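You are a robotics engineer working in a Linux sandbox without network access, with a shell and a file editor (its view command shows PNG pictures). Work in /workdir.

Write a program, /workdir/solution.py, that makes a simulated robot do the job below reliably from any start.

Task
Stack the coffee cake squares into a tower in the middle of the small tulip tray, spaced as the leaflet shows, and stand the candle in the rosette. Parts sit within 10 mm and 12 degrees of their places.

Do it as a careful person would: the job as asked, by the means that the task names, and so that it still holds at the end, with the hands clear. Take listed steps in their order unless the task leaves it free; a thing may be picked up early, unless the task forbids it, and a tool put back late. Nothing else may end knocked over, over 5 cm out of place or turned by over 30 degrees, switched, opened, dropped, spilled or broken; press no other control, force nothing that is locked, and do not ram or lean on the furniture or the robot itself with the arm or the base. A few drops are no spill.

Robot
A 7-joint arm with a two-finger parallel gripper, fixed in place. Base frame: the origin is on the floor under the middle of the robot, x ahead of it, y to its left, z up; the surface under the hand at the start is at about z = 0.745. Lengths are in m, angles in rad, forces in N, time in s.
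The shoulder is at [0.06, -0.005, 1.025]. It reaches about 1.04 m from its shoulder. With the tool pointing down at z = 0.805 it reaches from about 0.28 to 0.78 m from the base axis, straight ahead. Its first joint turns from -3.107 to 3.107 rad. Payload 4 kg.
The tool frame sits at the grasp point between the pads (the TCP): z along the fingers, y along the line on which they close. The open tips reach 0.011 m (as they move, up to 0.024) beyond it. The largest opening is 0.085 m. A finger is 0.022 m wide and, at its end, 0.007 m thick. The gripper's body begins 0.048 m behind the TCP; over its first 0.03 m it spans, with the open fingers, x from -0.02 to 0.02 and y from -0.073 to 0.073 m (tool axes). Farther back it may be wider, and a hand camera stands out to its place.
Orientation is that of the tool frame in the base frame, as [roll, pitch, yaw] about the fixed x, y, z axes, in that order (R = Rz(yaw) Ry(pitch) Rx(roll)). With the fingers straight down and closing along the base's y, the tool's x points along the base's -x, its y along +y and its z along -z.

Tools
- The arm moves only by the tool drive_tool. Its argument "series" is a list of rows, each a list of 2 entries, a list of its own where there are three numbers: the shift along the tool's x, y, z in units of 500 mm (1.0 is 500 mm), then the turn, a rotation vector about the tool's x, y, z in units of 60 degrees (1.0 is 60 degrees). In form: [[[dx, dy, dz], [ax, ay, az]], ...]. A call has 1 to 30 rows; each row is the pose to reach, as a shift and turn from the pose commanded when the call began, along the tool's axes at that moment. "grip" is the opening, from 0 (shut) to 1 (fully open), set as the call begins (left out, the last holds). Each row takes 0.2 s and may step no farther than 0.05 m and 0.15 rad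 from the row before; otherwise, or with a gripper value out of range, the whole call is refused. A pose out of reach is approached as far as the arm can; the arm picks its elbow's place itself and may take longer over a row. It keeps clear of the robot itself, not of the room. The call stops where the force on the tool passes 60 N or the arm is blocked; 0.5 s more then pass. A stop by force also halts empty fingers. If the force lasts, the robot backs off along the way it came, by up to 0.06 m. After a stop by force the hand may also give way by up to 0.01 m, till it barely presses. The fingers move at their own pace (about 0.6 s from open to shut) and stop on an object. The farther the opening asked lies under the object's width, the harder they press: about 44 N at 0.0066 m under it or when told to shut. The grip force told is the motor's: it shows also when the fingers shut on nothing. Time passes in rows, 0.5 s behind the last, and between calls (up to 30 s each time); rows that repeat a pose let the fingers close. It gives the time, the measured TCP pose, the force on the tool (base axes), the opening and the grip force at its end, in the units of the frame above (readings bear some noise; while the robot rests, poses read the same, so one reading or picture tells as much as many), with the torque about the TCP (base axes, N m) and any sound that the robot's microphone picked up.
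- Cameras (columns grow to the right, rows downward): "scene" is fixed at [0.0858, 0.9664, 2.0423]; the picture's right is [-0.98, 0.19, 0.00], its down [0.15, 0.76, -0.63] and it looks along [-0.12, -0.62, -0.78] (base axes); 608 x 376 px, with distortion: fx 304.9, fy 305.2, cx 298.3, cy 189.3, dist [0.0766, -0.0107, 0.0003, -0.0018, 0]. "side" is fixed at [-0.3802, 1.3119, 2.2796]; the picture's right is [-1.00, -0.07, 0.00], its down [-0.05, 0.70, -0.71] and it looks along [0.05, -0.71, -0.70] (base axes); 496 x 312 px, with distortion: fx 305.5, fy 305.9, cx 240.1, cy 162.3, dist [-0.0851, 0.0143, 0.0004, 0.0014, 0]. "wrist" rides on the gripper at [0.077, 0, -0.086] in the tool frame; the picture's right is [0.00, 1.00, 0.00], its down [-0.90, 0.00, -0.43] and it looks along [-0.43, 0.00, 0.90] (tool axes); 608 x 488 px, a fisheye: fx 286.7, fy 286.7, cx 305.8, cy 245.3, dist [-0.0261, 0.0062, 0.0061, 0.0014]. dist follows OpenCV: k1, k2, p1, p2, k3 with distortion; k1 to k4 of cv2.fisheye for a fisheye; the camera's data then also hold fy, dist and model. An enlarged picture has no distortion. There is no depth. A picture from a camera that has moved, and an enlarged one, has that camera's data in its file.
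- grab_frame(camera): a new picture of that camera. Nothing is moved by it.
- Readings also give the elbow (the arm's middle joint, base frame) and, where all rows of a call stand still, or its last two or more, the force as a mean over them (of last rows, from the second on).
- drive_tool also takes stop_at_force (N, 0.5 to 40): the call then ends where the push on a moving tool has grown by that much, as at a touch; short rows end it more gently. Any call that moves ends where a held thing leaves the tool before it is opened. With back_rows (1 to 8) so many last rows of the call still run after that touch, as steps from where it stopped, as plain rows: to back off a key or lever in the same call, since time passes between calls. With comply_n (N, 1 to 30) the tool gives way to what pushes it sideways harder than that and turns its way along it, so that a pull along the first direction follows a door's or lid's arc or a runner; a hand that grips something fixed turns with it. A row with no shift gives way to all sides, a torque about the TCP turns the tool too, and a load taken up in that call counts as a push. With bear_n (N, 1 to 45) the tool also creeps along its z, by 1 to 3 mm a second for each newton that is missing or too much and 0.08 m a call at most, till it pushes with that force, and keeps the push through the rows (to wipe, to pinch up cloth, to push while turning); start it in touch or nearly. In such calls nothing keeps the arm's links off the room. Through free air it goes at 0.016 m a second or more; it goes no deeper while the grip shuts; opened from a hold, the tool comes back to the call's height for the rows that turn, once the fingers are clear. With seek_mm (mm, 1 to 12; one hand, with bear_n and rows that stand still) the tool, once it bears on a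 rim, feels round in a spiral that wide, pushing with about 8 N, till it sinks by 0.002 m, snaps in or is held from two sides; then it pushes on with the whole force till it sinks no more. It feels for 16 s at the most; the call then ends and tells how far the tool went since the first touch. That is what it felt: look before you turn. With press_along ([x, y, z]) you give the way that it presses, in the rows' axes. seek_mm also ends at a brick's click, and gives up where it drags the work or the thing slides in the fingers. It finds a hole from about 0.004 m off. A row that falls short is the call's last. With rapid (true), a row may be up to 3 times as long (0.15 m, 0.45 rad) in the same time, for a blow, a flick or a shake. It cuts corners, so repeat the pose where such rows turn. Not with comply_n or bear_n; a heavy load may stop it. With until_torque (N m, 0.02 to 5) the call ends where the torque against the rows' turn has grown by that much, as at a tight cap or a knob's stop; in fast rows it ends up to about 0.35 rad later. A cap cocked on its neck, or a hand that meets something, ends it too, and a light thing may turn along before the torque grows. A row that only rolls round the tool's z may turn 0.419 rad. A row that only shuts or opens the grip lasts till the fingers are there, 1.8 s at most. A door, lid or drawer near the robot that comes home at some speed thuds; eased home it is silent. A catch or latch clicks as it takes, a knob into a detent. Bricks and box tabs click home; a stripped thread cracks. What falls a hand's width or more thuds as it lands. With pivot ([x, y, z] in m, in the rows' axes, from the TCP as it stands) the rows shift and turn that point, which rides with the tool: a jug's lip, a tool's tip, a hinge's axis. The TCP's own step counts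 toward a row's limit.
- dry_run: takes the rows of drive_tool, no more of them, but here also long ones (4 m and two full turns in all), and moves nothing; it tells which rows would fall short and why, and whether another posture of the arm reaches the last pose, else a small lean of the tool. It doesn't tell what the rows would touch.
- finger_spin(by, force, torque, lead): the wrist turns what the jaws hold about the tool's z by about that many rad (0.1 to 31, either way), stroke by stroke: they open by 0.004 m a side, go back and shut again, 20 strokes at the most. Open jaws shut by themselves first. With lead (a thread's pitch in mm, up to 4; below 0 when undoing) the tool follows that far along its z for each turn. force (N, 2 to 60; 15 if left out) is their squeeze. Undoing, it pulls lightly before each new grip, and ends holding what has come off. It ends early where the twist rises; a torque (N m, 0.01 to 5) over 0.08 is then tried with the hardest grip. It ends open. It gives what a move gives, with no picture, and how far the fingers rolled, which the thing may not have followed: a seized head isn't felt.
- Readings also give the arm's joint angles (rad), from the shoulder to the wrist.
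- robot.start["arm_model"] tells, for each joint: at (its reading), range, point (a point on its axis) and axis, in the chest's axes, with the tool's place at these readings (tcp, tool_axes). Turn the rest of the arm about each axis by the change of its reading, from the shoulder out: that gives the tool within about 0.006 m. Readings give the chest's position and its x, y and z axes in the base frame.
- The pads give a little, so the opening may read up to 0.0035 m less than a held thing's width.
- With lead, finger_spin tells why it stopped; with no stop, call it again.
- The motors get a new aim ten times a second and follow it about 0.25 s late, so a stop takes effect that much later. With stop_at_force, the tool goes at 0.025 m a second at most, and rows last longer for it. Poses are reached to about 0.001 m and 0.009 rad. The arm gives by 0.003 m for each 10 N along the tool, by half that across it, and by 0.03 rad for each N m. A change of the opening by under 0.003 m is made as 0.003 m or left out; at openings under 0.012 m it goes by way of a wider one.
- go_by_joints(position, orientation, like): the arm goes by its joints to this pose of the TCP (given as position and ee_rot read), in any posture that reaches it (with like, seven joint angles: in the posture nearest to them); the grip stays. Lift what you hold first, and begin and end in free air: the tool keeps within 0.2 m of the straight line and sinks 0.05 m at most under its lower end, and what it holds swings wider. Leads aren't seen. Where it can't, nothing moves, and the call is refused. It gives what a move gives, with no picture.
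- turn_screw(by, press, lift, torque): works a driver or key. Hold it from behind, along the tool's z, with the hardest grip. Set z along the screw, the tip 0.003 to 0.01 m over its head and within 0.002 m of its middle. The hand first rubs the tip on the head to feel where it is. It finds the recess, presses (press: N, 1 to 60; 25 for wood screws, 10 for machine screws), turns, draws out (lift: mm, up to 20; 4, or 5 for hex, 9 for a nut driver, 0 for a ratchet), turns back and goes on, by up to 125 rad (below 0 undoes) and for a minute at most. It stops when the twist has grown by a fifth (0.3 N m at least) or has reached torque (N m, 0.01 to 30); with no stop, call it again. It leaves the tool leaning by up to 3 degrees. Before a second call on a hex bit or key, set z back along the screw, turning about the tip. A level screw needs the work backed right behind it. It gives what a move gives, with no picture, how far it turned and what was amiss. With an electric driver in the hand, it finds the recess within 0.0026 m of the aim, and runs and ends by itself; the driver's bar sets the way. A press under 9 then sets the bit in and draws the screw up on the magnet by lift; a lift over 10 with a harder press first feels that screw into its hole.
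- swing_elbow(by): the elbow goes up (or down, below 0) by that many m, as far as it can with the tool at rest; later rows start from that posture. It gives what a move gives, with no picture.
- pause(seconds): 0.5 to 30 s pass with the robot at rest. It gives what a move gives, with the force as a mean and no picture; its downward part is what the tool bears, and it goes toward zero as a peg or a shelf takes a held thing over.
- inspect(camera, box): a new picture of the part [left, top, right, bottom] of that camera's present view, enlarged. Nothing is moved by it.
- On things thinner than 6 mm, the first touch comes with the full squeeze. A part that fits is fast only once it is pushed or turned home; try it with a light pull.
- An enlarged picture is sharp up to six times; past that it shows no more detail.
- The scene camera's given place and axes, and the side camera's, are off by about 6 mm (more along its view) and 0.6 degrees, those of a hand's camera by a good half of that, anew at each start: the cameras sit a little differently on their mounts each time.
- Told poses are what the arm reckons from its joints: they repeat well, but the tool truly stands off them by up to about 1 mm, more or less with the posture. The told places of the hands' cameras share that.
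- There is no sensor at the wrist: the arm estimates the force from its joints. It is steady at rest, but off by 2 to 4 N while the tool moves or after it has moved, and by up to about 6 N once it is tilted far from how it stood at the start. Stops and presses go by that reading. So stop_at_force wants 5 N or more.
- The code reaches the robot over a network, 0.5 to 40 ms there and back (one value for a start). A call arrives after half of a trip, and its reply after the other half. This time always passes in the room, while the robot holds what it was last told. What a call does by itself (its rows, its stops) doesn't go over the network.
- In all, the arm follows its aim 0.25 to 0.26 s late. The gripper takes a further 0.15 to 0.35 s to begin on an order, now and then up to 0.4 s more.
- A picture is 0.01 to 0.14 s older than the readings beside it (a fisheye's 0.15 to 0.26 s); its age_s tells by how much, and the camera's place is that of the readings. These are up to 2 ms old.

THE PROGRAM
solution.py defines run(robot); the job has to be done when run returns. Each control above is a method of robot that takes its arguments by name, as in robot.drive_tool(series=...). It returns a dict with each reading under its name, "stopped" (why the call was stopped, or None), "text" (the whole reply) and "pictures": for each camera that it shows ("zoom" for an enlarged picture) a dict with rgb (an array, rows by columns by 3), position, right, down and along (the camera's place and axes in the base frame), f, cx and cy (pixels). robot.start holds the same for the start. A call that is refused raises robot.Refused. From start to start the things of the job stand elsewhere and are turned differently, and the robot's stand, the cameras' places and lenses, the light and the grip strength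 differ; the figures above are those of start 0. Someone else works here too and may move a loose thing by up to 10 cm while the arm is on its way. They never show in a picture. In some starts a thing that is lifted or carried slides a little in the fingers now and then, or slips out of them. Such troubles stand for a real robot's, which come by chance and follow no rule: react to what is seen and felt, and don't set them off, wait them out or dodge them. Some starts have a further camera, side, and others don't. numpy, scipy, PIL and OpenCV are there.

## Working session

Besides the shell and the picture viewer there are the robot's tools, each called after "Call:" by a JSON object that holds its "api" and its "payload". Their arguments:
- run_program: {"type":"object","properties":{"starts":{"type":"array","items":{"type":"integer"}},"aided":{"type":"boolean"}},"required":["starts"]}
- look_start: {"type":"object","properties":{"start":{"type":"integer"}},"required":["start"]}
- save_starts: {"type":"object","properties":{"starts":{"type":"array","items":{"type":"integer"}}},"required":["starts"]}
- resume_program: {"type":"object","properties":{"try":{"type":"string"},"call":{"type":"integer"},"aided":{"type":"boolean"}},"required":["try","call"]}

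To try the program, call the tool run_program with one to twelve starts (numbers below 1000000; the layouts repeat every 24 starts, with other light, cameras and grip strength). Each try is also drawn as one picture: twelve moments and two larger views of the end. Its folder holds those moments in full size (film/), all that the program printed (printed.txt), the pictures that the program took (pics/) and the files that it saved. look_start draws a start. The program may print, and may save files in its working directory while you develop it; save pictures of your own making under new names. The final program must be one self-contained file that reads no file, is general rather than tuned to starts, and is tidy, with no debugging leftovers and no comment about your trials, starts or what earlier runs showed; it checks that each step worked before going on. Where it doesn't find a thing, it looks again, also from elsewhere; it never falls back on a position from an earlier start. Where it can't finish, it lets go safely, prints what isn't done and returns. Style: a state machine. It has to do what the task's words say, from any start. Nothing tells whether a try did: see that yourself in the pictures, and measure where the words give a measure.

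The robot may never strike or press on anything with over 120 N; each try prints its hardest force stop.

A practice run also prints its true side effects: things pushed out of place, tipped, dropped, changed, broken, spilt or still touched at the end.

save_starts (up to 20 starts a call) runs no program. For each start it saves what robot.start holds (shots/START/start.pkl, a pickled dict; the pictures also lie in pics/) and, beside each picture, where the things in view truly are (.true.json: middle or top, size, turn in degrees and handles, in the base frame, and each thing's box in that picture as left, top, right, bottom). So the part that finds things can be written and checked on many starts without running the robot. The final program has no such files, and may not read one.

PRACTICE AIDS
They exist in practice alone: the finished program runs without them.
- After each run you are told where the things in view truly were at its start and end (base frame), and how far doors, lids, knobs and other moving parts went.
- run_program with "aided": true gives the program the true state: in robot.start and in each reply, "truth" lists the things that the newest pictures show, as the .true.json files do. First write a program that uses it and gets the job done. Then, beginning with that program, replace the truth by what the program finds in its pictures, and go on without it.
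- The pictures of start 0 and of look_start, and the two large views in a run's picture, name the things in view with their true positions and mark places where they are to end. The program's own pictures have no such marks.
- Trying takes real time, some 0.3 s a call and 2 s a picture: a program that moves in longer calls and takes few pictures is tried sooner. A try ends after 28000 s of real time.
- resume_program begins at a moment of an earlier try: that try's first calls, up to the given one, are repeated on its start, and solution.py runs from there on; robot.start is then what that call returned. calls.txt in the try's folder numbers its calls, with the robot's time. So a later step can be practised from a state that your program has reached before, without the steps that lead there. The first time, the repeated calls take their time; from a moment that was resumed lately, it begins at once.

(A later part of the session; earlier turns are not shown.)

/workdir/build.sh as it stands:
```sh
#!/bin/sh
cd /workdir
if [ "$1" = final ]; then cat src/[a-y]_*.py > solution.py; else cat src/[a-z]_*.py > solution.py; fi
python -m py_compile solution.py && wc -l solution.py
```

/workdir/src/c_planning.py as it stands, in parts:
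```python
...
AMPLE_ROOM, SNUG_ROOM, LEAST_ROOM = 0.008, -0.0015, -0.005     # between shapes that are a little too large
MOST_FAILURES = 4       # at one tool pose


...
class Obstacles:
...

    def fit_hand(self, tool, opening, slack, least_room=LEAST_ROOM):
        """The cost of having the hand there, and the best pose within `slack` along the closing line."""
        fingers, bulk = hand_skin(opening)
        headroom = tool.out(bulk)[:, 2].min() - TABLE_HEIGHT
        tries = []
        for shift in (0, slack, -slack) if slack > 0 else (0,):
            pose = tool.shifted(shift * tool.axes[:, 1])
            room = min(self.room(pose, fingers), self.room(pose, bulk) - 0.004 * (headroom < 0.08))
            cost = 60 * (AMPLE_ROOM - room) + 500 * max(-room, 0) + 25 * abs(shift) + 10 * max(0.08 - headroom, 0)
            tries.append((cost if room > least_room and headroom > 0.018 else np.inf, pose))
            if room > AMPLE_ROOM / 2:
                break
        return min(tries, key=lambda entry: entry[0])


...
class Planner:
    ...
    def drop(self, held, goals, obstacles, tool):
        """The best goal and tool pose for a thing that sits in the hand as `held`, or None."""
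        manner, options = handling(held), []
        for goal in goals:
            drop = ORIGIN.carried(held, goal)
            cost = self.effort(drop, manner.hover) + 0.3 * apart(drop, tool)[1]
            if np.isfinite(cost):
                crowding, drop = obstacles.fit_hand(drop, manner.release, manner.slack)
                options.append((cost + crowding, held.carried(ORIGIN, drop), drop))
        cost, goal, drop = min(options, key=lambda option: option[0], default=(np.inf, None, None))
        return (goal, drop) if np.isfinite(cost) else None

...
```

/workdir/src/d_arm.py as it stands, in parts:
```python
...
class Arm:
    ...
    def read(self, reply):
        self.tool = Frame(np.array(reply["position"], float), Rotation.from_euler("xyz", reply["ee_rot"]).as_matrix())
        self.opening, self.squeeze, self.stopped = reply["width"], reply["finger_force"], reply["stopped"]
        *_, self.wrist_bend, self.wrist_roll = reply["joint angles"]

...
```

```bash
cd /workdir && python - <<'E'
p='src/c_planning.py'; s=open(p).read()
def rep(a,b):
    global s
    assert s.count(a)==1,a; s=s.replace(a,b)
rep('''MOST_FAILURES = 4       # at one tool pose
''','''PLANNED_HEADROOM, LEAST_HEADROOM = 0.018, 0.014                # between the table and the bulk of the hand
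MOST_FAILURES = 4                                              # at one tool pose
''')
rep("def fit_hand(self, tool, opening, slack, least_room=LEAST_ROOM):","def fit_hand(self, tool, opening, slack, least_room=LEAST_ROOM, least_headroom=PLANNED_HEADROOM):")
rep("and headroom > 0.018 else","and headroom > least_headroom else")
rep("crowding, drop = obstacles.fit_hand(drop, manner.release, manner.slack)","crowding, drop = obstacles.fit_hand(drop, manner.release, manner.slack, least_headroom=LEAST_HEADROOM)")
open(p,'w').write(s)
E
./build.sh; awk 'length>120' src/[a-y]_*.py
```

```text
1773 solution.py
```

Call:
{"api": "run_program", "payload": {"starts": [3001,3005,3003,3008,3009,3010,3011,3103,3104,3105,2108,2201], "aided": true}}

```text
start 3001: the program ran to its end; ended at 1325 s after 960 calls; force stops 0; side effects: none; picture: runs/048_start3001/film.png
truly, at the start (base frame, m): small tulip tray middle [0.59, -0.061, 0.761], turned -94.0 degrees; chocolate-topped cake square middle [0.65, -0.288, 0.773], turned -86.0 degrees; white-iced cake square middle [0.493, -0.374, 0.773], turned -92.0 degrees; white-iced cake square middle [0.655, 0.164, 0.773], turned -91.0 degrees; white-iced cake square middle [0.49, -0.292, 0.773], turned -82.0 degrees; chocolate-topped cake square middle [0.573, -0.372, 0.773], turned -83.0 degrees; chocolate-topped cake square middle [0.73, -0.286, 0.773], turned -84.0 degrees; white-iced cake square middle [0.495, 0.164, 0.773], turned -91.0 degrees; chocolate-topped cake square middle [0.575, 0.246, 0.773], turned -90.0 degrees; chocolate-topped cake square middle [0.653, -0.37, 0.773], turned -86.0 degrees; coffee-iced cake square middle [0.575, 0.164, 0.773], turned -96.0 degrees; coffee-iced cake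 square middle [0.495, 0.246, 0.773], turned -89.0 degrees; coffee-iced cake square middle [0.735, 0.246, 0.773], turned -93.0 degrees; coffee-iced cake square middle [0.57, -0.29, 0.773], turned -83.0 degrees; rosette cake square middle [0.655, 0.246, 0.78], turned -96.0 degrees; birthday candle middle [0.733, -0.368, 0.798], turned -88.0 degrees
truly, at the end (base frame, m): small tulip tray middle [0.59, -0.061, 0.761], turned -94.0 degrees; chocolate-topped cake square middle [0.529, 0.01, 0.767], turned -95.0 degrees; white-iced cake square middle [0.583, -0.126, 0.767], turned -94.0 degrees; white-iced cake square middle [0.656, -0.065, 0.767], turned 85.0 degrees; white-iced cake square middle [0.524, -0.053, 0.767], turned -94.0 degrees; chocolate-topped cake square middle [0.657, -0.002, 0.767], turned -94.0 degrees; chocolate-topped cake square middle [0.646, -0.13, 0.767], turned -4.0 degrees; white-iced cake square middle [0.593, 0.005, 0.767], turned 175.0 degrees; chocolate-topped cake square middle [0.588, -0.061, 0.767], turned -94.0 degrees; chocolate-topped cake square middle [0.52, -0.12, 0.767], turned -5.0 degrees; coffee-iced cake square middle [0.559, -0.026, 0.803], turned -95.0 degrees; coffee-iced cake square middle [0.623, -0.032, 0.803], turned 85.0 degrees; coffee-iced cake square middle [0.621, -0.093, 0.803], turned -95.0 degrees; coffee-iced cake square middle [0.556, -0.088, 0.803], turned 176.0 degrees; rosette cake square middle [0.589, -0.06, 0.846], turned 86.0 degrees; birthday candle middle [0.588, -0.057, 0.896], turned 0.0 degrees
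carry: the chocolate square slipped out of the fingers
carry: the chocolate square slipped out of the fingers
carry: the coffee square slipped out of the fingers
carry: the coffee square slipped out of the fingers
carry: the rosette square slipped out of the fingers
lower: the arm was stopped (stopped in row 9: the force on the tool changed by as much as 
Done: the tower stands and the candle is in the rosette.

start 3005: the program ran to its end; ended at 1069 s after 772 calls; force stops 0; side effects: none; picture: runs/048_start3005/film.png
truly, at the start (base frame, m): small tulip tray middle [0.581, -0.06, 0.761], turned -93.0 degrees; chocolate-topped cake square middle [0.653, -0.296, 0.773], turned -92.0 degrees; white-iced cake square middle [0.488, -0.367, 0.773], turned -97.0 degrees; white-iced cake square middle [0.655, 0.164, 0.773], turned -91.0 degrees; white-iced cake square middle [0.493, -0.285, 0.773], turned -87.0 degrees; chocolate-topped cake square middle [0.568, -0.372, 0.773], turned -88.0 degrees; chocolate-topped cake square middle [0.733, -0.301, 0.773], turned -89.0 degrees; white-iced cake square middle [0.495, 0.164, 0.773], turned -92.0 degrees; chocolate-topped cake square middle [0.579, 0.23, 0.773], turned 88.0 degrees; chocolate-topped cake square middle [0.648, -0.378, 0.773], turned -91.0 degrees; coffee-iced cake square middle [0.575, 0.164, 0.773], turned -96.0 degrees; coffee-iced cake square middle [0.495, 0.246, 0.773], turned -89.0 degrees; coffee-iced cake square middle [0.735, 0.246, 0.773], turned -93.0 degrees; coffee-iced cake square middle [0.573, -0.291, 0.773], turned -88.0 degrees; rosette cake square middle [0.655, 0.246, 0.78], turned -96.0 degrees; birthday candle middle [0.727, -0.383, 0.798], turned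 -94.0 degrees
truly, at the end (base frame, m): small tulip tray middle [0.581, -0.06, 0.761], turned -93.0 degrees; chocolate-topped cake square middle [0.58, -0.06, 0.767], turned -3.0 degrees; white-iced cake square middle [0.516, -0.057, 0.767], turned -93.0 degrees; white-iced cake square middle [0.576, -0.125, 0.767], turned -3.0 degrees; white-iced cake square middle [0.647, -0.062, 0.767], turned 177.0 degrees; chocolate-topped cake square middle [0.521, 0.007, 0.767], turned 177.0 degrees; chocolate-topped cake square middle [0.643, -0.127, 0.767], turned -94.0 degrees; white-iced cake square middle [0.582, 0.002, 0.767], turned -96.0 degrees; chocolate-topped cake square middle [0.514, -0.121, 0.767], turned -3.0 degrees; chocolate-topped cake square middle [0.649, 0.001, 0.767], turned -92.0 degrees; coffee-iced cake square middle [0.548, -0.027, 0.803], turned -93.0 degrees; coffee-iced cake square middle [0.615, -0.027, 0.803], turned -91.0 degrees; coffee-iced cake square middle [0.609, -0.096, 0.803], turned -2.0 degrees; coffee-iced cake square middle [0.548, -0.089, 0.803], turned 177.0 degrees; rosette cake square middle [0.58, -0.06, 0.846], turned -93.0 degrees; birthday candle middle [0.58, -0.062, 0.897], turned 113.0 degrees
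carry: the chocolate square slipped out of the fingers
carry: the chocolate square slipped out of the fingers
carry: the white square slipped out of the fingers
carry: the coffee square slipped out of the fingers
carry: the coffee square slipped out of the fingers
Done: the tower stands and the candle is in the rosette.

start 3003: the program ran to its end; ended at 953 s after 681 calls; force stops 0; side effects: none; picture: runs/048_start3003/film.png
truly, at the start (base frame, m): small tulip tray middle [0.576, 0.035, 0.761], turned -87.0 degrees; chocolate-topped cake square middle [0.652, -0.192, 0.773], turned -88.0 degrees; white-iced cake square middle [0.492, -0.274, 0.773], turned -94.0 degrees; white-iced cake square middle [0.649, 0.263, 0.773], turned -93.0 degrees; white-iced cake square middle [0.492, -0.192, 0.773], turned -83.0 degrees; chocolate-topped cake square middle [0.572, -0.274, 0.773], turned -84.0 degrees; chocolate-topped cake square middle [0.732, -0.192, 0.773], turned -85.0 degrees; white-iced cake square middle [0.489, 0.269, 0.773], turned -94.0 degrees; chocolate-topped cake square middle [0.573, 0.348, 0.773], turned -92.0 degrees; chocolate-topped cake square middle [0.652, -0.274, 0.773], turned -88.0 degrees; coffee-iced cake square middle [0.569, 0.266, 0.773], turned -99.0 degrees; coffee-iced cake square middle [0.493, 0.351, 0.773], turned -92.0 degrees; coffee-iced cake square middle [0.732, 0.341, 0.773], turned -96.0 degrees; coffee-iced cake square middle [0.572, -0.192, 0.773], turned -85.0 degrees; rosette cake square middle [0.652, 0.345, 0.78], turned -98.0 degrees; birthday candle middle [0.732, -0.274, 0.798], turned -90.0 degrees
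truly, at the end (base frame, m): small tulip tray middle [0.576, 0.035, 0.761], turned -87.0 degrees; chocolate-topped cake square middle [0.574, 0.035, 0.767], turned -87.0 degrees; white-iced cake square middle [0.57, 0.101, 0.767], turned -88.0 degrees; white-iced cake square middle [0.578, -0.031, 0.767], turned -87.0 degrees; white-iced cake square middle [0.641, 0.037, 0.767], turned 3.0 degrees; chocolate-topped cake square middle [0.513, -0.033, 0.767], turned -87.0 degrees; chocolate-topped cake square middle [0.507, 0.096, 0.767], turned 3.0 degrees; white-iced cake square middle [0.511, 0.031, 0.767], turned -87.0 degrees; chocolate-topped cake square middle [0.634, 0.103, 0.767], turned -86.0 degrees; chocolate-topped cake square middle [0.641, -0.026, 0.767], turned -87.0 degrees; coffee-iced cake square middle [0.543, 0.001, 0.803], turned -86.0 degrees; coffee-iced cake square middle [0.606, 0.067, 0.803], turned 92.0 degrees; coffee-iced cake square middle [0.539, 0.067, 0.803], turned 93.0 degrees; coffee-iced cake square middle [0.608, 0.006, 0.803], turned -177.0 degrees; rosette cake square middle [0.574, 0.034, 0.846], turned -87.0 degrees; birthday candle middle [0.577, 0.034, 0.896], turned 149.0 degrees
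carry: the chocolate square slipped out of the fingers
carry: the chocolate square slipped out of the fingers
carry: the coffee square slipped out of the fingers
carry: the coffee square slipped out of the fingers
carry: the rosette square slipped out of the fingers
Done: the tower stands and the candle is in the rosette.

start 3008: the program ran to its end; ended at 1091 s after 752 calls; force stops 0; side effects: none; picture: runs/048_start3008/film.png
truly, at the start (base frame, m): small tulip tray middle [0.599, -0.11, 0.761], turned -90.0 degrees; chocolate-topped cake square middle [0.648, -0.337, 0.773], turned -90.0 degrees; white-iced cake square middle [0.486, -0.414, 0.773], turned -96.0 degrees; white-iced cake square middle [0.655, 0.114, 0.773], turned -91.0 degrees; white-iced cake square middle [0.488, -0.332, 0.773], turned -85.0 degrees; chocolate-topped cake square middle [0.566, -0.417, 0.773], turned -86.0 degrees; chocolate-topped cake square middle [0.728, -0.34, 0.773], turned -87.0 degrees; white-iced cake square middle [0.495, 0.114, 0.773], turned -91.0 degrees; chocolate-topped cake square middle [0.575, 0.196, 0.773], turned -90.0 degrees; chocolate-topped cake square middle [0.646, -0.419, 0.773], turned -89.0 degrees; coffee-iced cake square middle [0.575, 0.114, 0.773], turned -96.0 degrees; coffee-iced cake square middle [0.495, 0.196, 0.773], turned -89.0 degrees; coffee-iced cake square middle [0.735, 0.196, 0.773], turned -93.0 degrees; coffee-iced cake square middle [0.568, -0.335, 0.773], turned -86.0 degrees; rosette cake square middle [0.655, 0.196, 0.78], turned -96.0 degrees; birthday candle middle [0.726, -0.422, 0.798], turned -92.0 degrees
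truly, at the end (base frame, m): small tulip tray middle [0.599, -0.11, 0.761], turned -90.0 degrees; chocolate-topped cake square middle [0.533, -0.174, 0.767], turned -90.0 degrees; white-iced cake square middle [0.662, -0.106, 0.767], turned -179.0 degrees; white-iced cake square middle [0.597, -0.175, 0.767], turned -90.0 degrees; white-iced cake square middle [0.534, -0.109, 0.767], turned -90.0 degrees; chocolate-topped cake square middle [0.661, -0.175, 0.767], turned -90.0 degrees; chocolate-topped cake square middle [0.533, -0.045, 0.767], turned 89.0 degrees; white-iced cake square middle [0.599, -0.044, 0.767], turned -91.0 degrees; chocolate-topped cake square middle [0.597, -0.11, 0.767], turned -91.0 degrees; chocolate-topped cake square middle [0.662, -0.046, 0.767], turned -90.0 degrees; coffee-iced cake square middle [0.629, -0.143, 0.803], turned 90.0 degrees; coffee-iced cake square middle [0.565, -0.142, 0.803], turned -90.0 degrees; coffee-iced cake square middle [0.565, -0.079, 0.803], turned 0.0 degrees; coffee-iced cake square middle [0.631, -0.078, 0.803], turned -180.0 degrees; rosette cake square middle [0.597, -0.111, 0.846], turned -90.0 degrees; birthday candle middle [0.597, -0.112, 0.897], turned -150.0 degrees
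carry: the chocolate square slipped out of the fingers
approach: the chocolate square is not where it was expected
carry: the white square slipped out of the fingers
carry: the coffee square slipped out of the fingers
carry: the coffee square slipped out of the fingers
carry: the rosette square slipped out of the fingers
Done: the tower stands and the candle is in the rosette.

start 3009: the program ran to its end; ended at 1167 s after 795 calls; force stops 0; side effects: none; picture: runs/048_start3009/film.png
truly, at the start (base frame, m): small tulip tray middle [0.596, 0.143, 0.761], turned -92.0 degrees; chocolate-topped cake square middle [0.655, -0.084, 0.773], turned -88.0 degrees; white-iced cake square middle [0.495, -0.194, 0.773], turned 33.0 degrees; white-iced cake square middle [0.655, 0.364, 0.773], turned -91.0 degrees; white-iced cake square middle [0.495, -0.084, 0.773], turned -83.0 degrees; chocolate-topped cake square middle [0.575, -0.166, 0.773], turned -84.0 degrees; chocolate-topped cake square middle [0.735, -0.084, 0.773], turned -85.0 degrees; white-iced cake square middle [0.495, 0.364, 0.773], turned -92.0 degrees; chocolate-topped cake square middle [0.575, 0.446, 0.773], turned -90.0 degrees; chocolate-topped cake square middle [0.655, -0.166, 0.773], turned -88.0 degrees; coffee-iced cake square middle [0.575, 0.364, 0.773], turned -96.0 degrees; coffee-iced cake square middle [0.495, 0.446, 0.773], turned -89.0 degrees; coffee-iced cake square middle [0.735, 0.446, 0.773], turned -93.0 degrees; coffee-iced cake square middle [0.575, -0.084, 0.773], turned -85.0 degrees; rosette cake square middle [0.655, 0.446, 0.78], turned -96.0 degrees; birthday candle middle [0.735, -0.166, 0.798], turned -90.0 degrees
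truly, at the end (base frame, m): small tulip tray middle [0.596, 0.142, 0.761], turned -92.0 degrees; chocolate-topped cake square middle [0.596, 0.143, 0.767], turned -91.0 degrees; white-iced cake square middle [0.662, 0.14, 0.767], turned 89.0 degrees; white-iced cake square middle [0.53, 0.144, 0.767], turned -2.0 degrees; white-iced cake square middle [0.598, 0.206, 0.767], turned -2.0 degrees; chocolate-topped cake square middle [0.66, 0.076, 0.767], turned -180.0 degrees; chocolate-topped cake square middle [0.53, 0.081, 0.767], turned -91.0 degrees; white-iced cake square middle [0.593, 0.077, 0.767], turned 179.0 degrees; chocolate-topped cake square middle [0.663, 0.205, 0.767], turned -91.0 degrees; chocolate-topped cake square middle [0.534, 0.208, 0.767], turned -92.0 degrees; coffee-iced cake square middle [0.563, 0.112, 0.803], turned -92.0 degrees; coffee-iced cake square middle [0.629, 0.174, 0.803], turned 88.0 degrees; coffee-iced cake square middle [0.629, 0.11, 0.803], turned -2.0 degrees; coffee-iced cake square middle [0.563, 0.176, 0.803], turned -92.0 degrees; rosette cake square middle [0.596, 0.142, 0.846], turned -92.0 degrees; birthday candle middle [0.597, 0.144, 0.897], turned 176.0 degrees
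carry: the chocolate square slipped out of the fingers
carry: the chocolate square slipped out of the fingers
carry: the white square slipped out of the fingers
carry: the coffee square slipped out of the fingers
approach: the coffee square is not where it was expected
carry: the coffee square slipped out of the fingers
Done: the tower stands and the candle is in the rosette.

start 3010: the program ran to its end; ended at 1329 s after 912 calls; force stops 0; side effects: none; picture: runs/048_start3010/film.png
truly, at the start (base frame, m): small tulip tray middle [0.543, -0.048, 0.761], turned -18.0 degrees; chocolate-topped cake square middle [0.651, -0.298, 0.773], turned -90.0 degrees; white-iced cake square middle [0.488, -0.375, 0.773], turned -96.0 degrees; white-iced cake square middle [0.655, 0.164, 0.773], turned -91.0 degrees; white-iced cake square middle [0.491, -0.293, 0.773], turned -85.0 degrees; chocolate-topped cake square middle [0.568, -0.378, 0.773], turned -86.0 degrees; chocolate-topped cake square middle [0.73, -0.301, 0.773], turned -87.0 degrees; white-iced cake square middle [0.495, 0.164, 0.773], turned -91.0 degrees; chocolate-topped cake square middle [0.575, 0.246, 0.773], turned -90.0 degrees; chocolate-topped cake square middle [0.648, -0.38, 0.773], turned -90.0 degrees; coffee-iced cake square middle [0.575, 0.164, 0.773], turned -96.0 degrees; coffee-iced cake square middle [0.495, 0.246, 0.773], turned -89.0 degrees; coffee-iced cake square middle [0.735, 0.246, 0.773], turned -93.0 degrees; coffee-iced cake square middle [0.571, -0.296, 0.773], turned -87.0 degrees; rosette cake square middle [0.655, 0.246, 0.78], turned -96.0 degrees; birthday candle middle [0.728, -0.383, 0.798], turned -92.0 degrees
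truly, at the end (base frame, m): small tulip tray middle [0.543, -0.05, 0.761], turned -17.0 degrees; chocolate-topped cake square middle [0.542, -0.05, 0.767], turned -107.0 degrees; white-iced cake square middle [0.479, -0.032, 0.767], turned -17.0 degrees; white-iced cake square middle [0.604, -0.072, 0.767], turned -17.0 degrees; white-iced cake square middle [0.561, 0.013, 0.767], turned -107.0 degrees; chocolate-topped cake square middle [0.622, -0.008, 0.767], turned -17.0 degrees; chocolate-topped cake square middle [0.587, -0.131, 0.767], turned 73.0 degrees; white-iced cake square middle [0.524, -0.112, 0.767], turned 73.0 degrees; chocolate-topped cake square middle [0.462, -0.091, 0.767], turned -107.0 degrees; chocolate-topped cake square middle [0.5, 0.031, 0.767], turned 73.0 degrees; coffee-iced cake square middle [0.582, -0.031, 0.803], turned -18.0 degrees; coffee-iced cake square middle [0.563, -0.093, 0.803], turned -17.0 degrees; coffee-iced cake square middle [0.501, -0.073, 0.803], turned 73.0 degrees; coffee-iced cake square middle [0.521, -0.011, 0.803], turned -107.0 degrees; rosette cake square middle [0.541, -0.05, 0.846], turned -108.0 degrees; birthday candle middle [0.54, -0.049, 0.897], turned 147.0 degrees
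carry: the chocolate square slipped out of the fingers
carry: the chocolate square slipped out of the fingers
approach: the chocolate square is not where it was expected
carry: the chocolate square slipped out of the fingers
carry: the white square slipped out of the fingers
carry: the coffee square slipped out of the fingers
grip: the coffee square slipped out of the fingers
Done: the tower stands and the candle is in the rosette.

start 3011: the program ran to its end; ended at 1435 s after 997 calls; force stops 0; side effects: none; picture: runs/048_start3011/film.png
truly, at the start (base frame, m): small tulip tray middle [0.591, -0.057, 0.761], turned -88.0 degrees; chocolate-topped cake square middle [0.655, -0.284, 0.773], turned -88.0 degrees; white-iced cake square middle [0.538, -0.453, 0.763], turned -112.0 degrees; white-iced cake square middle [0.655, 0.164, 0.773], turned -91.0 degrees; white-iced cake square middle [0.495, -0.284, 0.773], turned -83.0 degrees; chocolate-topped cake square middle [0.575, -0.366, 0.773], turned -84.0 degrees; chocolate-topped cake square middle [0.735, -0.284, 0.773], turned -85.0 degrees; white-iced cake square middle [0.495, 0.164, 0.773], turned -91.0 degrees; chocolate-topped cake square middle [0.575, 0.246, 0.773], turned -90.0 degrees; chocolate-topped cake square middle [0.655, -0.366, 0.773], turned -88.0 degrees; coffee-iced cake square middle [0.575, 0.164, 0.773], turned -96.0 degrees; coffee-iced cake square middle [0.495, 0.246, 0.773], turned -89.0 degrees; coffee-iced cake square middle [0.735, 0.246, 0.773], turned -93.0 degrees; coffee-iced cake square middle [0.575, -0.284, 0.773], turned -85.0 degrees; rosette cake square middle [0.655, 0.246, 0.78], turned -96.0 degrees; birthday candle middle [0.735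, -0.366, 0.798], turned -90.0 degrees
truly, at the end (base frame, m): small tulip tray middle [0.591, -0.057, 0.761], turned -88.0 degrees; chocolate-topped cake square middle [0.655, -0.119, 0.767], turned -89.0 degrees; white-iced cake square middle [0.591, -0.122, 0.767], turned -88.0 degrees; white-iced cake square middle [0.523, -0.057, 0.767], turned -180.0 degrees; white-iced cake square middle [0.658, -0.054, 0.767], turned -179.0 degrees; chocolate-topped cake square middle [0.528, -0.122, 0.767], turned -88.0 degrees; chocolate-topped cake square middle [0.522, 0.008, 0.767], turned -178.0 degrees; white-iced cake square middle [0.588, 0.009, 0.767], turned -88.0 degrees; chocolate-topped cake square middle [0.589, -0.056, 0.767], turned -88.0 degrees; chocolate-topped cake square middle [0.652, 0.009, 0.767], turned -88.0 degrees; coffee-iced cake square middle [0.623, -0.088, 0.803], turned -88.0 degrees; coffee-iced cake square middle [0.62, -0.023, 0.803], turned -178.0 degrees; coffee-iced cake square middle [0.555, -0.027, 0.803], turned 92.0 degrees; coffee-iced cake square middle [0.559, -0.09, 0.803], turned -88.0 degrees; rosette cake square middle [0.588, -0.057, 0.846], turned -178.0 degrees; birthday candle middle [0.59, -0.055, 0.896], turned 128.0 degrees
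carry: the white square slipped out of the fingers
carry: the coffee square slipped out of the fingers
approach: the white square is not where it was expected
carry: the coffee square slipped out of the fingers
carry: the coffee square slipped out of the fingers
carry: the rosette square slipped out of the fingers
Done: the tower stands and the candle is in the rosette.

start 3103: the program ran to its end; ended at 830 s after 597 calls; force stops 0; side effects: none; picture: runs/048_start3103/film.png
truly, at the start (base frame, m): small tulip tray middle [0.58, 0.04, 0.761], turned -90.0 degrees; chocolate-topped cake square middle [0.655, -0.184, 0.773], turned -88.0 degrees; white-iced cake square middle [0.532, -0.355, 0.763], turned 63.0 degrees; white-iced cake square middle [0.648, 0.267, 0.773], turned -93.0 degrees; white-iced cake square middle [0.495, -0.184, 0.773], turned -83.0 degrees; chocolate-topped cake square middle [0.575, -0.266, 0.773], turned -84.0 degrees; chocolate-topped cake square middle [0.735, -0.184, 0.773], turned -85.0 degrees; white-iced cake square middle [0.502, 0.267, 0.773], turned 88.0 degrees; chocolate-topped cake square middle [0.578, 0.357, 0.773], turned -86.0 degrees; chocolate-topped cake square middle [0.655, -0.266, 0.773], turned -88.0 degrees; coffee-iced cake square middle [0.568, 0.27, 0.773], turned -98.0 degrees; coffee-iced cake square middle [0.491, 0.355, 0.773], turned -91.0 degrees; coffee-iced cake square middle [0.731, 0.346, 0.773], turned -95.0 degrees; coffee-iced cake square middle [0.575, -0.184, 0.773], turned -85.0 degrees; rosette cake square middle [0.651, 0.349, 0.78], turned -98.0 degrees; birthday candle middle [0.735, -0.266, 0.798], turned -90.0 degrees
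truly, at the end (base frame, m): small tulip tray middle [0.577, 0.04, 0.761], turned -91.0 degrees; chocolate-topped cake square middle [0.575, 0.043, 0.767], turned -92.0 degrees; white-iced cake square middle [0.574, -0.026, 0.767], turned 89.0 degrees; white-iced cake square middle [0.578, 0.107, 0.767], turned -91.0 degrees; white-iced cake square middle [0.642, 0.04, 0.767], turned -3.0 degrees; chocolate-topped cake square middle [0.641, 0.103, 0.767], turned -92.0 degrees; chocolate-topped cake square middle [0.514, 0.106, 0.767], turned -1.0 degrees; white-iced cake square middle [0.511, 0.043, 0.767], turned 179.0 degrees; chocolate-topped cake square middle [0.511, -0.021, 0.767], turned -92.0 degrees; chocolate-topped cake square middle [0.639, -0.025, 0.767], turned -91.0 degrees; coffee-iced cake square middle [0.542, 0.014, 0.803], turned -180.0 degrees; coffee-iced cake square middle [0.609, 0.074, 0.803], turned -2.0 degrees; coffee-iced cake square middle [0.543, 0.079, 0.803], turned 90.0 degrees; coffee-iced cake square middle [0.608, 0.012, 0.803], turned -91.0 degrees; rosette cake square middle [0.579, 0.045, 0.846], turned -92.0 degrees; birthday candle middle [0.579, 0.042, 0.896], turned -42.0 degrees
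carry: the coffee square slipped out of the fingers
carry: the rosette square slipped out of the fingers
carry: the candle slipped out of the fingers
Done: the tower stands and the candle is in the rosette.

start 3104: the program ran to its end; ended at 1085 s after 718 calls; force stops 0; side effects: none; picture: runs/048_start3104/film.png
truly, at the start (base frame, m): small tulip tray middle [0.599, -0.11, 0.761], turned -90.0 degrees; chocolate-topped cake square middle [0.648, -0.337, 0.773], turned -90.0 degrees; white-iced cake square middle [0.486, -0.414, 0.773], turned -96.0 degrees; white-iced cake square middle [0.655, 0.114, 0.773], turned -91.0 degrees; white-iced cake square middle [0.488, -0.332, 0.773], turned -85.0 degrees; chocolate-topped cake square middle [0.566, -0.417, 0.773], turned -86.0 degrees; chocolate-topped cake square middle [0.728, -0.34, 0.773], turned -87.0 degrees; white-iced cake square middle [0.495, 0.114, 0.773], turned -91.0 degrees; chocolate-topped cake square middle [0.575, 0.196, 0.773], turned -90.0 degrees; chocolate-topped cake square middle [0.646, -0.419, 0.773], turned -89.0 degrees; coffee-iced cake square middle [0.575, 0.114, 0.773], turned -96.0 degrees; coffee-iced cake square middle [0.495, 0.196, 0.773], turned -89.0 degrees; coffee-iced cake square middle [0.735, 0.196, 0.773], turned -93.0 degrees; coffee-iced cake square middle [0.568, -0.335, 0.773], turned -86.0 degrees; rosette cake square middle [0.655, 0.196, 0.78], turned -96.0 degrees; birthday candle middle [0.726, -0.422, 0.798], turned -92.0 degrees
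truly, at the end (base frame, m): small tulip tray middle [0.599, -0.11, 0.761], turned -90.0 degrees; chocolate-topped cake square middle [0.534, -0.175, 0.767], turned -90.0 degrees; white-iced cake square middle [0.665, -0.11, 0.767], turned 180.0 degrees; white-iced cake square middle [0.597, -0.177, 0.767], turned -90.0 degrees; white-iced cake square middle [0.532, -0.11, 0.767], turned 180.0 degrees; chocolate-topped cake square middle [0.661, -0.175, 0.767], turned -91.0 degrees; chocolate-topped cake square middle [0.532, -0.046, 0.767], turned 90.0 degrees; white-iced cake square middle [0.599, -0.045, 0.767], turned -90.0 degrees; chocolate-topped cake square middle [0.598, -0.111, 0.767], turned -90.0 degrees; chocolate-topped cake square middle [0.663, -0.047, 0.767], turned -91.0 degrees; coffee-iced cake square middle [0.628, -0.143, 0.803], turned -90.0 degrees; coffee-iced cake square middle [0.566, -0.142, 0.803], turned -90.0 degrees; coffee-iced cake square middle [0.567, -0.077, 0.803], turned -89.0 degrees; coffee-iced cake square middle [0.631, -0.078, 0.803], turned 180.0 degrees; rosette cake square middle [0.597, -0.111, 0.846], turned -90.0 degrees; birthday candle middle [0.597, -0.109, 0.897], turned 74.0 degrees
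carry: the coffee square slipped out of the fingers
carry: the rosette square slipped out of the fingers
carry: the candle slipped out of the fingers
Done: the tower stands and the candle is in the rosette.

start 3105: the program ran to its end; ended at 1350 s after 1021 calls; force stops 0; side effects: none; picture: runs/048_start3105/film.png
truly, at the start (base frame, m): small tulip tray middle [0.596, 0.143, 0.761], turned -92.0 degrees; chocolate-topped cake square middle [0.655, -0.084, 0.773], turned -88.0 degrees; white-iced cake square middle [0.495, -0.194, 0.773], turned 33.0 degrees; white-iced cake square middle [0.655, 0.364, 0.773], turned -91.0 degrees; white-iced cake square middle [0.495, -0.084, 0.773], turned -83.0 degrees; chocolate-topped cake square middle [0.575, -0.166, 0.773], turned -84.0 degrees; chocolate-topped cake square middle [0.735, -0.084, 0.773], turned -85.0 degrees; white-iced cake square middle [0.495, 0.364, 0.773], turned -91.0 degrees; chocolate-topped cake square middle [0.575, 0.446, 0.773], turned -90.0 degrees; chocolate-topped cake square middle [0.655, -0.166, 0.773], turned -88.0 degrees; coffee-iced cake square middle [0.575, 0.364, 0.773], turned -96.0 degrees; coffee-iced cake square middle [0.495, 0.446, 0.773], turned -89.0 degrees; coffee-iced cake square middle [0.735, 0.446, 0.773], turned -93.0 degrees; coffee-iced cake square middle [0.575, -0.084, 0.773], turned -85.0 degrees; rosette cake square middle [0.655, 0.446, 0.78], turned -96.0 degrees; birthday candle middle [0.735, -0.166, 0.798], turned -90.0 degrees
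truly, at the end (base frame, m): small tulip tray middle [0.596, 0.143, 0.761], turned -92.0 degrees; chocolate-topped cake square middle [0.594, 0.141, 0.767], turned -93.0 degrees; white-iced cake square middle [0.597, 0.209, 0.767], turned 88.0 degrees; white-iced cake square middle [0.661, 0.14, 0.767], turned -3.0 degrees; white-iced cake square middle [0.594, 0.078, 0.767], turned -92.0 degrees; chocolate-topped cake square middle [0.66, 0.204, 0.767], turned -92.0 degrees; chocolate-topped cake square middle [0.658, 0.078, 0.767], turned -1.0 degrees; white-iced cake square middle [0.529, 0.145, 0.767], turned -92.0 degrees; chocolate-topped cake square middle [0.53, 0.08, 0.767], turned -2.0 degrees; chocolate-topped cake square middle [0.533, 0.209, 0.767], turned -92.0 degrees; coffee-iced cake square middle [0.625, 0.172, 0.803], turned -87.0 degrees; coffee-iced cake square middle [0.563, 0.176, 0.803], turned -92.0 degrees; coffee-iced cake square middle [0.625, 0.108, 0.803], turned 88.0 degrees; coffee-iced cake square middle [0.563, 0.111, 0.803], turned -2.0 degrees; rosette cake square middle [0.595, 0.143, 0.846], turned -92.0 degrees; birthday candle middle [0.595, 0.146, 0.896], turned 111.0 degrees
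approach: the white square is not where it was expected
carry: the coffee square slipped out of the fingers
approach: the chocolate square nearby is not where it was expected
approach: the chocolate square nearby is not where it was expected
carry: the rosette square slipped out of the fingers
carry: the candle slipped out of the fingers
Done: the tower stands and the candle is in the rosette.

start 2108: the program ran to its end; ended at 1105 s after 816 calls; force stops 0; side effects: none; picture: runs/048_start2108/film.png
truly, at the start (base frame, m): small tulip tray middle [0.598, -0.065, 0.761], turned -91.0 degrees; chocolate-topped cake square middle [0.655, -0.284, 0.773], turned -88.0 degrees; white-iced cake square middle [0.495, -0.366, 0.773], turned -94.0 degrees; white-iced cake square middle [0.655, 0.164, 0.773], turned -91.0 degrees; white-iced cake square middle [0.495, -0.284, 0.773], turned -83.0 degrees; chocolate-topped cake square middle [0.575, -0.366, 0.773], turned -84.0 degrees; chocolate-topped cake square middle [0.735, -0.284, 0.773], turned -85.0 degrees; white-iced cake square middle [0.495, 0.164, 0.773], turned -91.0 degrees; chocolate-topped cake square middle [0.575, 0.246, 0.773], turned -90.0 degrees; chocolate-topped cake square middle [0.655, -0.366, 0.773], turned -88.0 degrees; coffee-iced cake square middle [0.575, 0.164, 0.773], turned -96.0 degrees; coffee-iced cake square middle [0.495, 0.246, 0.773], turned -89.0 degrees; coffee-iced cake square middle [0.735, 0.246, 0.773], turned -93.0 degrees; coffee-iced cake square middle [0.575, -0.284, 0.773], turned -85.0 degrees; rosette cake square middle [0.655, 0.246, 0.78], turned -96.0 degrees; birthday candle middle [0.735, -0.366, 0.798], turned -90.0 degrees
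truly, at the end (base frame, m): small tulip tray middle [0.598, -0.065, 0.761], turned -91.0 degrees; chocolate-topped cake square middle [0.662, -0.002, 0.767], turned -1.0 degrees; white-iced cake square middle [0.531, -0.063, 0.767], turned 179.0 degrees; white-iced cake square middle [0.599, 0.002, 0.767], turned -91.0 degrees; white-iced cake square middle [0.664, -0.066, 0.767], turned 179.0 degrees; chocolate-topped cake square middle [0.534, 0.001, 0.767], turned -91.0 degrees; chocolate-topped cake square middle [0.66, -0.131, 0.767], turned -91.0 degrees; white-iced cake square middle [0.596, -0.131, 0.767], turned -91.0 degrees; chocolate-topped cake square middle [0.597, -0.065, 0.767], turned -91.0 degrees; chocolate-topped cake square middle [0.533, -0.126, 0.767], turned -90.0 degrees; coffee-iced cake square middle [0.566, -0.032, 0.803], turned -91.0 degrees; coffee-iced cake square middle [0.629, -0.034, 0.803], turned -92.0 degrees; coffee-iced cake square middle [0.629, -0.1, 0.803], turned -1.0 degrees; coffee-iced cake square middle [0.565, -0.095, 0.803], turned -92.0 degrees; rosette cake square middle [0.596, -0.065, 0.846], turned -91.0 degrees; birthday candle middle [0.593, -0.064, 0.896], turned -141.0 degrees
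carry: the candle slipped out of the fingers
approach: the candle nearby is not where it was expected
Done: the tower stands and the candle is in the rosette.

start 2201: the program ran to its end; ended at 684 s after 496 calls; force stops 0; side effects: none; picture: runs/048_start2201/film.png
truly, at the start (base frame, m): small tulip tray middle [0.584, 0.027, 0.761], turned -88.0 degrees; chocolate-topped cake square middle [0.647, -0.195, 0.773], turned -88.0 degrees; white-iced cake square middle [0.488, -0.278, 0.773], turned -93.0 degrees; white-iced cake square middle [0.653, 0.27, 0.773], turned -88.0 degrees; white-iced cake square middle [0.487, -0.196, 0.773], turned -83.0 degrees; chocolate-topped cake square middle [0.568, -0.278, 0.773], turned -84.0 degrees; chocolate-topped cake square middle [0.727, -0.195, 0.773], turned -85.0 degrees; white-iced cake square middle [0.493, 0.262, 0.773], turned -89.0 degrees; chocolate-topped cake square middle [0.569, 0.348, 0.773], turned -87.0 degrees; chocolate-topped cake square middle [0.648, -0.277, 0.773], turned -87.0 degrees; coffee-iced cake square middle [0.573, 0.266, 0.773], turned -93.0 degrees; coffee-iced cake square middle [0.489, 0.344, 0.773], turned -86.0 degrees; coffee-iced cake square middle [0.729, 0.355, 0.773], turned -90.0 degrees; coffee-iced cake square middle [0.567, -0.196, 0.773], turned -84.0 degrees; rosette cake square middle [0.649, 0.352, 0.78], turned -93.0 degrees; birthday candle middle [0.728, -0.277, 0.798], turned -90.0 degrees
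truly, at the end (base frame, m): small tulip tray middle [0.584, 0.027, 0.761], turned -88.0 degrees; chocolate-topped cake square middle [0.583, 0.029, 0.767], turned -88.0 degrees; white-iced cake square middle [0.582, 0.093, 0.767], turned -87.0 degrees; white-iced cake square middle [0.585, -0.038, 0.767], turned -88.0 degrees; white-iced cake square middle [0.52, 0.025, 0.767], turned -87.0 degrees; chocolate-topped cake square middle [0.646, 0.093, 0.767], turned 2.0 degrees; chocolate-topped cake square middle [0.517, 0.09, 0.767], turned 2.0 degrees; white-iced cake square middle [0.65, 0.029, 0.767], turned 2.0 degrees; chocolate-topped cake square middle [0.522, -0.038, 0.767], turned -88.0 degrees; chocolate-topped cake square middle [0.65, -0.034, 0.767], turned -88.0 degrees; coffee-iced cake square middle [0.553, -0.005, 0.803], turned -88.0 degrees; coffee-iced cake square middle [0.615, 0.059, 0.803], turned 2.0 degrees; coffee-iced cake square middle [0.548, 0.058, 0.803], turned 2.0 degrees; coffee-iced cake square middle [0.616, -0.003, 0.803], turned -88.0 degrees; rosette cake square middle [0.583, 0.028, 0.846], turned -88.0 degrees; birthday candle middle [0.586, 0.029, 0.896], turned 151.0 degrees
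lower: the tray has moved
lower: the tray has moved
lower: the tray has moved
Done: the tower stands and the candle is in the rosette.
```

```bash
cd /workdir; for s in 3105 2108; do echo "=== $s"; grep -n -B7 -A14 "nearby is not" runs/048_start$s/out.txt | cut -c1-170; done; echo === 3010; grep -n -B12 -A8 ">>>> grip" runs/048_start3010/out.txt | cut -c1-170; echo === 3001;  grep -n -B12 -A3 ">>>> lower" runs/048_start3001/out.txt | cut -c1-190; tail -32 runs/048_start3001/out.txt | cut -c1-170
```

```text
=== 3105
360-     fingers True 0.0516 0.0
361-[496 654s] check
362-     seen coffe [ 655 -166  774] y1 t0 err [ 1.4 -0.9  0.7] y1 (true tilt 0) c0.89 s0.94 n56
363-MOVE 6 6 ('white [591  69 766] y1 t0 err [-0.6 -0.4 -1.5] y1 (true tilt 0)', 'grasp', [0.02, 0.0, 0.0], 0.062, 'drop', [-0.03, 0.0, 0.0], np.float64(0.59))
364-[497 654s] approach
365-     seen white [593  69 768] y1 t1 err [ 1.  -0.   0.5] y1 (true tilt 0) c0.76 s0.98 n56 misfit 0.99
366-     last evidence c0.68 s0.61 n35
367:>>>> approach: the chocolate square nearby is not where it was expected
368-[501 659s] search [596.  142.4 745. ]
369-   tray tray [596 143 745] y-2 t0 err [ 0.3 -0.3  0.4] y0 (true tilt 0)
370-      coffe [563 177 803] y-2 t0 err [ 0.2  0.1 -0.4] y-0 (true tilt 0)
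371-      coffe [628 174 802] y-2 t0 err [ 0.9  0.3 -0.6] y-0 (true tilt 0)
372-      white [592  68 766] y1 t0 err [-0.1 -0.5 -0.8] y1 (true tilt 0)
373-      white [662 140 766] y-3 t0 err [ 1.3 -0.4 -0.6] y0 (true tilt 0)
374-      white [597 210 767] y-2 t0 err [ 0.2  0.6 -0.5] y0 (true tilt 0)
375-      choco [533 210 767] y-2 t0 err [ 0.1  0.7 -0.5] y0 (true tilt 0)
376-      white [528 144 766] y-2 t0 err [-0.6 -0.2 -0.7] y0 (true tilt 0)
377-      choco [530  80 766] y-1 t0 err [ 0.  -0.1 -1.4] y1 (true tilt 0)
378-      choco [596 142 765] y-2 t0 err [-2.8 19.3 -1.6] y0 (true tilt 0)
379-      choco [661 205 765] y-2 t0 err [ 0.5  0.8 -1.7] y0 (true tilt 0)
380-      choco [658  77 766] y-1 t0 err [ 1.1 -1.2 -1.3] y0 (true tilt 0)
381-   missing {}
382-MOVE 6 6 ('white [592  68 766] y1 t0 err [-0.1 -0.5 -0.8] y1 (true tilt 0)', 'grasp', [0.02, 0.0, -0.3], 0.062, 'drop', [-0.03, -0.0, -0.3], np.float64(0.78))
383-[511 679s] approach
384-     seen white [594  69 768] y0 t1 err [ 1.8 -0.1  0.5] y0 (true tilt 0) c0.94 s1.00 n47 misfit 0.98
385-     last evidence c0.73 s0.47 n28
386:>>>> approach: the chocolate square nearby is not where it was expected
387-[515 688s] search [596.2 142.3 745. ]
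388-   tray tray [596 143 745] y-2 t0 err [ 0.1 -0.3  0.4] y0 (true tilt 0)
389-      coffe [563 177 803] y-2 t0 err [ 0.   0.2 -0.3] y-0 (true tilt 0)
390-      coffe [628 174 802] y-2 t0 err [ 0.7  0.4 -0.6] y0 (true tilt 0)
391-      white [592  69 767] y1 t0 err [-0.4 -0.4 -0.4] y1 (true tilt 0)
392-      white [597 210 767] y-2 t0 err [-0.2  0.7 -0.3] y-0 (true tilt 0)
393-      choco [533 210 767] y-2 t0 err [-0.1  0.7 -0.4] y0 (true tilt 0)
394-      white [662 140 767] y-3 t0 err [ 1.  -0.4  0.1] y0 (true tilt 0)
395-      white [528 144 766] y-1 t0 err [-0.8 -0.2 -0.5] y1 (true tilt 0)
396-      choco [658  77 766] y-1 t0 err [ 0.9 -1.  -1.3] y0 (true tilt 0)
397-      choco [530  80 766] y-1 t0 err [-0.2 -0.1 -1.3] y1 (true tilt 0)
398-      choco [599 123 766] y-1 t0 err [-0.1 -0.2 -0.8] y1 (true tilt 0)
399-      choco [660 205 766] y-2 t0 err [ 0.2  0.7 -1.4] y-0 (true tilt 0)
400-   missing {}
=== 2108
408-     fingers True 0.0524 0.1
409-[577 753s] check
410-     seen white [572 163 774] y0 t0 err [ 0.1 -1.8  0.6] y0 (true tilt 0) c0.92 s0.97 n56
411-MOVE 6 None ('choco [ 531 -127  766] y-1 t0 err [-1.8 -0.3 -1.1] y0 (true tilt 0)', 'grasp', [-1.58, 0.0, 0.0], 0.062, 'drop', [-0.79, -0.0, 0.0], np.float64(0.05))
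412-[578 753s] approach
413-     seen choco [ 532 -128  768] y-1 t0 err [-0.9 -1.3  0.5] y-0 (true tilt 0) c0.91 s0.89 n48
414-     last evidence c0.00 s0.59 n46
415:>>>> approach: the candle nearby is not where it was expected
416-[582 759s] search [ 532.3 -165.6  745. ]
417-   tray tray [598 -66 745] y-1 t0 err [-0.5 -0.8  0.4] y-0 (true tilt 0)
418-      coffe [565 -32 802] y-2 t0 err [-0.7 -0.2 -0.5] y-1 (true tilt 0)
419-      coffe [629 -35 804] y-2 t0 err [-0.2 -0.6  0.9] y-0 (true tilt 0)
420-      white [530 -63 767] y-0 t0 err [-0.9 -0.3  0.3] y1 (true tilt 0)
421-      choco [ 532 -127  766] y-2 t0 err [-1.  -0.4 -0.9] y-1 (true tilt 0)
422-      white [663 -67 767] y-2 t0 err [-0.5 -0.8  0.5] y-1 (true tilt 0)
423-      choco [596 -66 766] y-1 t0 err [-0.8 -0.5 -1.1] y0 (true tilt 0)
424-      choco [533   1 766] y-1 t0 err [-0.7  0.4 -1.3] y-0 (true tilt 0)
425-      choco [ 659 -131  766] y-1 t0 err [-0.5 -0.5 -1.4] y-0 (true tilt 0)
426-      choco [662  -2 765] y-1 t0 err [-0.2 -0.1 -1.6] y-0 (true tilt 0)
427-      white [598   2 766] y-2 t0 err [-0.9  0.2 -0.9] y-1 (true tilt 0)
428-      candl [ 534 -179  755] y21 t93 err [-1.3 -0.6  0.7] y21 (true tilt 92)
429-   missing {}
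=== 3010
517-     tray c0.00 s1.00 n81 [ 1.5 -0.4 -0.4]
518-     seen coffe [521 -11 804] y-17 t0 err [-0.  -0.2  0.5] y0 (true tilt 0) c0.84 s0.98 n56 misfit 0.03
519-MOVE 12 12 ('coffe [735 246 771] y-3 t0 err [ 0.3  0.1 -1.6] y0 (true tilt 0)', 'grasp', [-0.05, -0.0, 0.2], 0.062, 'drop', [1.27, -0.0, 0.2], np.float64(0.52))
520-[742 1118s] approach
521-     seen coffe [735 246 773] y-3 t0 err [-0.4 -0.3 -0. ] y0 (true tilt 0) c0.78 s1.00 n56
522-     seen coffe [735 246 773] y-3 t0 err [-0.3 -0.   0.4] y-0 (true tilt 0) c0.82 s0.89 n56
523-     seen coffe [735 246 774] y-3 t0 err [-0.3 -0.3  0.7] y0 (true tilt 0) c0.81 s0.89 n56
524-[749 1126s] grip
525-     fingers True 0.0455 1.7
526-     !! call 755 drive_tool stopped in row 5: the held thing left the tool; the commande [] 0.0445 0.0 [1.4, -1.9, -1.9]
527-     fingers True 0.0445 0.0
528-     last evidence c0.49 s0.61 n30
529:>>>> grip: the coffee square slipped out of the fingers
530-[760 1138s] search [735.2 246.4 745. ]
531-      roset [654 246 771] y-7 t0 err [-0.9  0.1 -2.1] y-1 (true tilt 0)
532-      coffe [731 243 772] y-11 t0 err [-0.2  0.1 -1.5] y0 (true tilt 0)
533-   missing {}
534-MOVE 12 12 ('coffe [731 243 772] y-11 t0 err [-0.2  0.1 -1.5] y0 (true tilt 0)', 'grasp', [2.95, -0.0, -0.2], 0.062, 'drop', [-0.3, -0.0, -0.2], np.float64(0.57))
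535-[768 1155s] approach
536-     seen coffe [730 243 772] y-11 t1 err [-1.2  0.3 -0.7] y-0 (true tilt 0) c0.95 s0.99 n56
537-     seen coffe [730 244 773] y-11 t1 err [-1.4  0.7  0.1] y-0 (true tilt 0) c0.96 s0.99 n56
=== 3001
667-[888 1243s] grip
668-     fingers True 0.0099 18.9
669-[894 1250s] carry
670-[896 1256s] lower
671-     held candl [590 -61 980] y30 t1 err [ 1.4 -1.9  1.2] y1 (true tilt 2) in hand [ 0.3 -0.4 12.1] c0.59 s0.94 n32 0.0099 19.2
672-     tray c0.00 s0.99 n103 [ 0.5 -0.9  3.1]
673-     seen roset [590 -63 838] y-4 t0 err [ 1.4 -0.8 -0.9] y-0 (true tilt 0) c0.91 s0.95 n64
674-     held candl [590 -63 930] y30 t2 err [ 2.  -3.5  2. ] y1 (true tilt 1) in hand [ 0.8  0.  11.1] c0.66 s0.88 n33 0.0099 19.1
675-     tray c0.00 s0.99 n98 [ 0.5 -1.4  2.3]
676-     seen roset [590 -63 838] y-4 t1 err [ 1.3 -1.5 -0.6] y-0 (true tilt 0) c0.90 s0.92 n64
677-     !! call 900 drive_tool stopped in row 9: the force on the tool changed by as much a [] 0.0099 19.1 [-1.7, -0.4, -1.6]
678-     last evidence c0.90 s0.92 n64
679:>>>> lower: the arm was stopped (stopped in row 9: the force on the tool changed by as much as was asked; the commanded pose now lies on the row's line, as far along as the tool got)
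680-[900 1262s] search [592.6 -66.  745. ]
681-     held candl [569 -87 957] y42 t26 err [-0.5 -1.3  1.2] y0 (true tilt 26) in hand [ 0.2 -0.2 13. ] c0.47 s0.85 n32 0.0099 18.7
682-     held candl [611 -90 952] y38 t24 err [ 0.9 -1.2  0.7] y1 (true tilt 27) in hand [-0.2 -0.1 12.5] c0.49 s0.97 n31 0.0099 18.6
[909 1280s] carry
[911 1289s] lower
     held candl [589 -61 979] y0 t1 err [ 0.1 -2.6  1.4] y0 (true tilt 2) in hand [ 0.7 -0.2 12. ] c0.48 s0.87 n33 0.0099 19.0
     tray c0.00 s1.00 n95 [ 0.3 -1.7  3.1]
     seen roset [589 -62 837] y-4 t0 err [ 0.2 -0.3 -2.2] y0 (true tilt 0) c0.92 s1.00 n51
     held candl [589 -62 930] y0 t0 err [ 1.  -3.2  1.2] y0 (true tilt 1) in hand [ 1.1 -0.7 12. ] c0.58 s0.89 n33 0.0099 18.6
     tray c0.00 s1.00 n95 [ 0.2 -2.4  0.8]
     seen roset [590 -64 838] y-4 t1 err [ 0.6 -1.6 -0.7] y-0 (true tilt 0) c0.90 s0.94 n56
[915 1296s] release
     fingers True 0.0239 0.1
[921 1303s] check
[921 1303s] search [589.4 -62.2 745. ]
   tray tray [590 -60 745] y-5 t0 err [-0.1  0.6  0.5] y-1 (true tilt 0)
      candl [587 -56 908] y-0 t6 err [-0.6  0.2  0.2] y-0 (true tilt 6)
      roset [589 -60 836] y-5 t0 err [ 0.2  0.4 -2.9] y-1 (true tilt 0)
      coffe [559 -25 802] y-4 t0 err [-0.4  0.6 -0.8] y1 (true tilt 0)
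      coffe [621 -93 802] y-4 t0 err [ 0.3  0.  -1. ] y1 (true tilt 0)
      coffe [624 -31 801] y-5 t0 err [ 0.5  1.  -1.6] y-0 (true tilt 0)
      coffe [555 -88 802] y-5 t0 err [-0.7 -0.2 -1.3] y-1 (true tilt 0)
      white [657 -64 767] y-5 t0 err [1.  0.6 0. ] y-0 (true tilt 0)
      white [593   6 765] y-5 t0 err [-0.4  1.  -2. ] y0 (true tilt 0)
      white [ 583 -126  766] y-5 t0 err [-0.3 -0.2 -1.1] y-1 (true tilt 0)
      choco [529  11 766] y-4 t0 err [-0.5  1.4 -0.8] y1 (true tilt 0)
      choco [ 647 -130  765] y-5 t0 err [ 1.   0.3 -1.8] y-1 (true tilt 0)
      choco [658  -1 765] y-4 t0 err [ 1.1  0.9 -1.5] y-0 (true tilt 0)
      choco [ 519 -120  766] y-5 t0 err [-0.9 -0.1 -1.4] y0 (true tilt 0)
      choco [589 -61 765] y-6 t0 err [ 1.  -0.3 -1.7] y-2 (true tilt 0)
      white [523 -53 766] y-3 t0 err [-0.6  0.2 -1.2] y1 (true tilt 0)
   missing {}
[929 1318s] wind_up
>>>> Done: the tower stands and the candle is in the rosette.
calls 930 time 1324.9 real 1443
```

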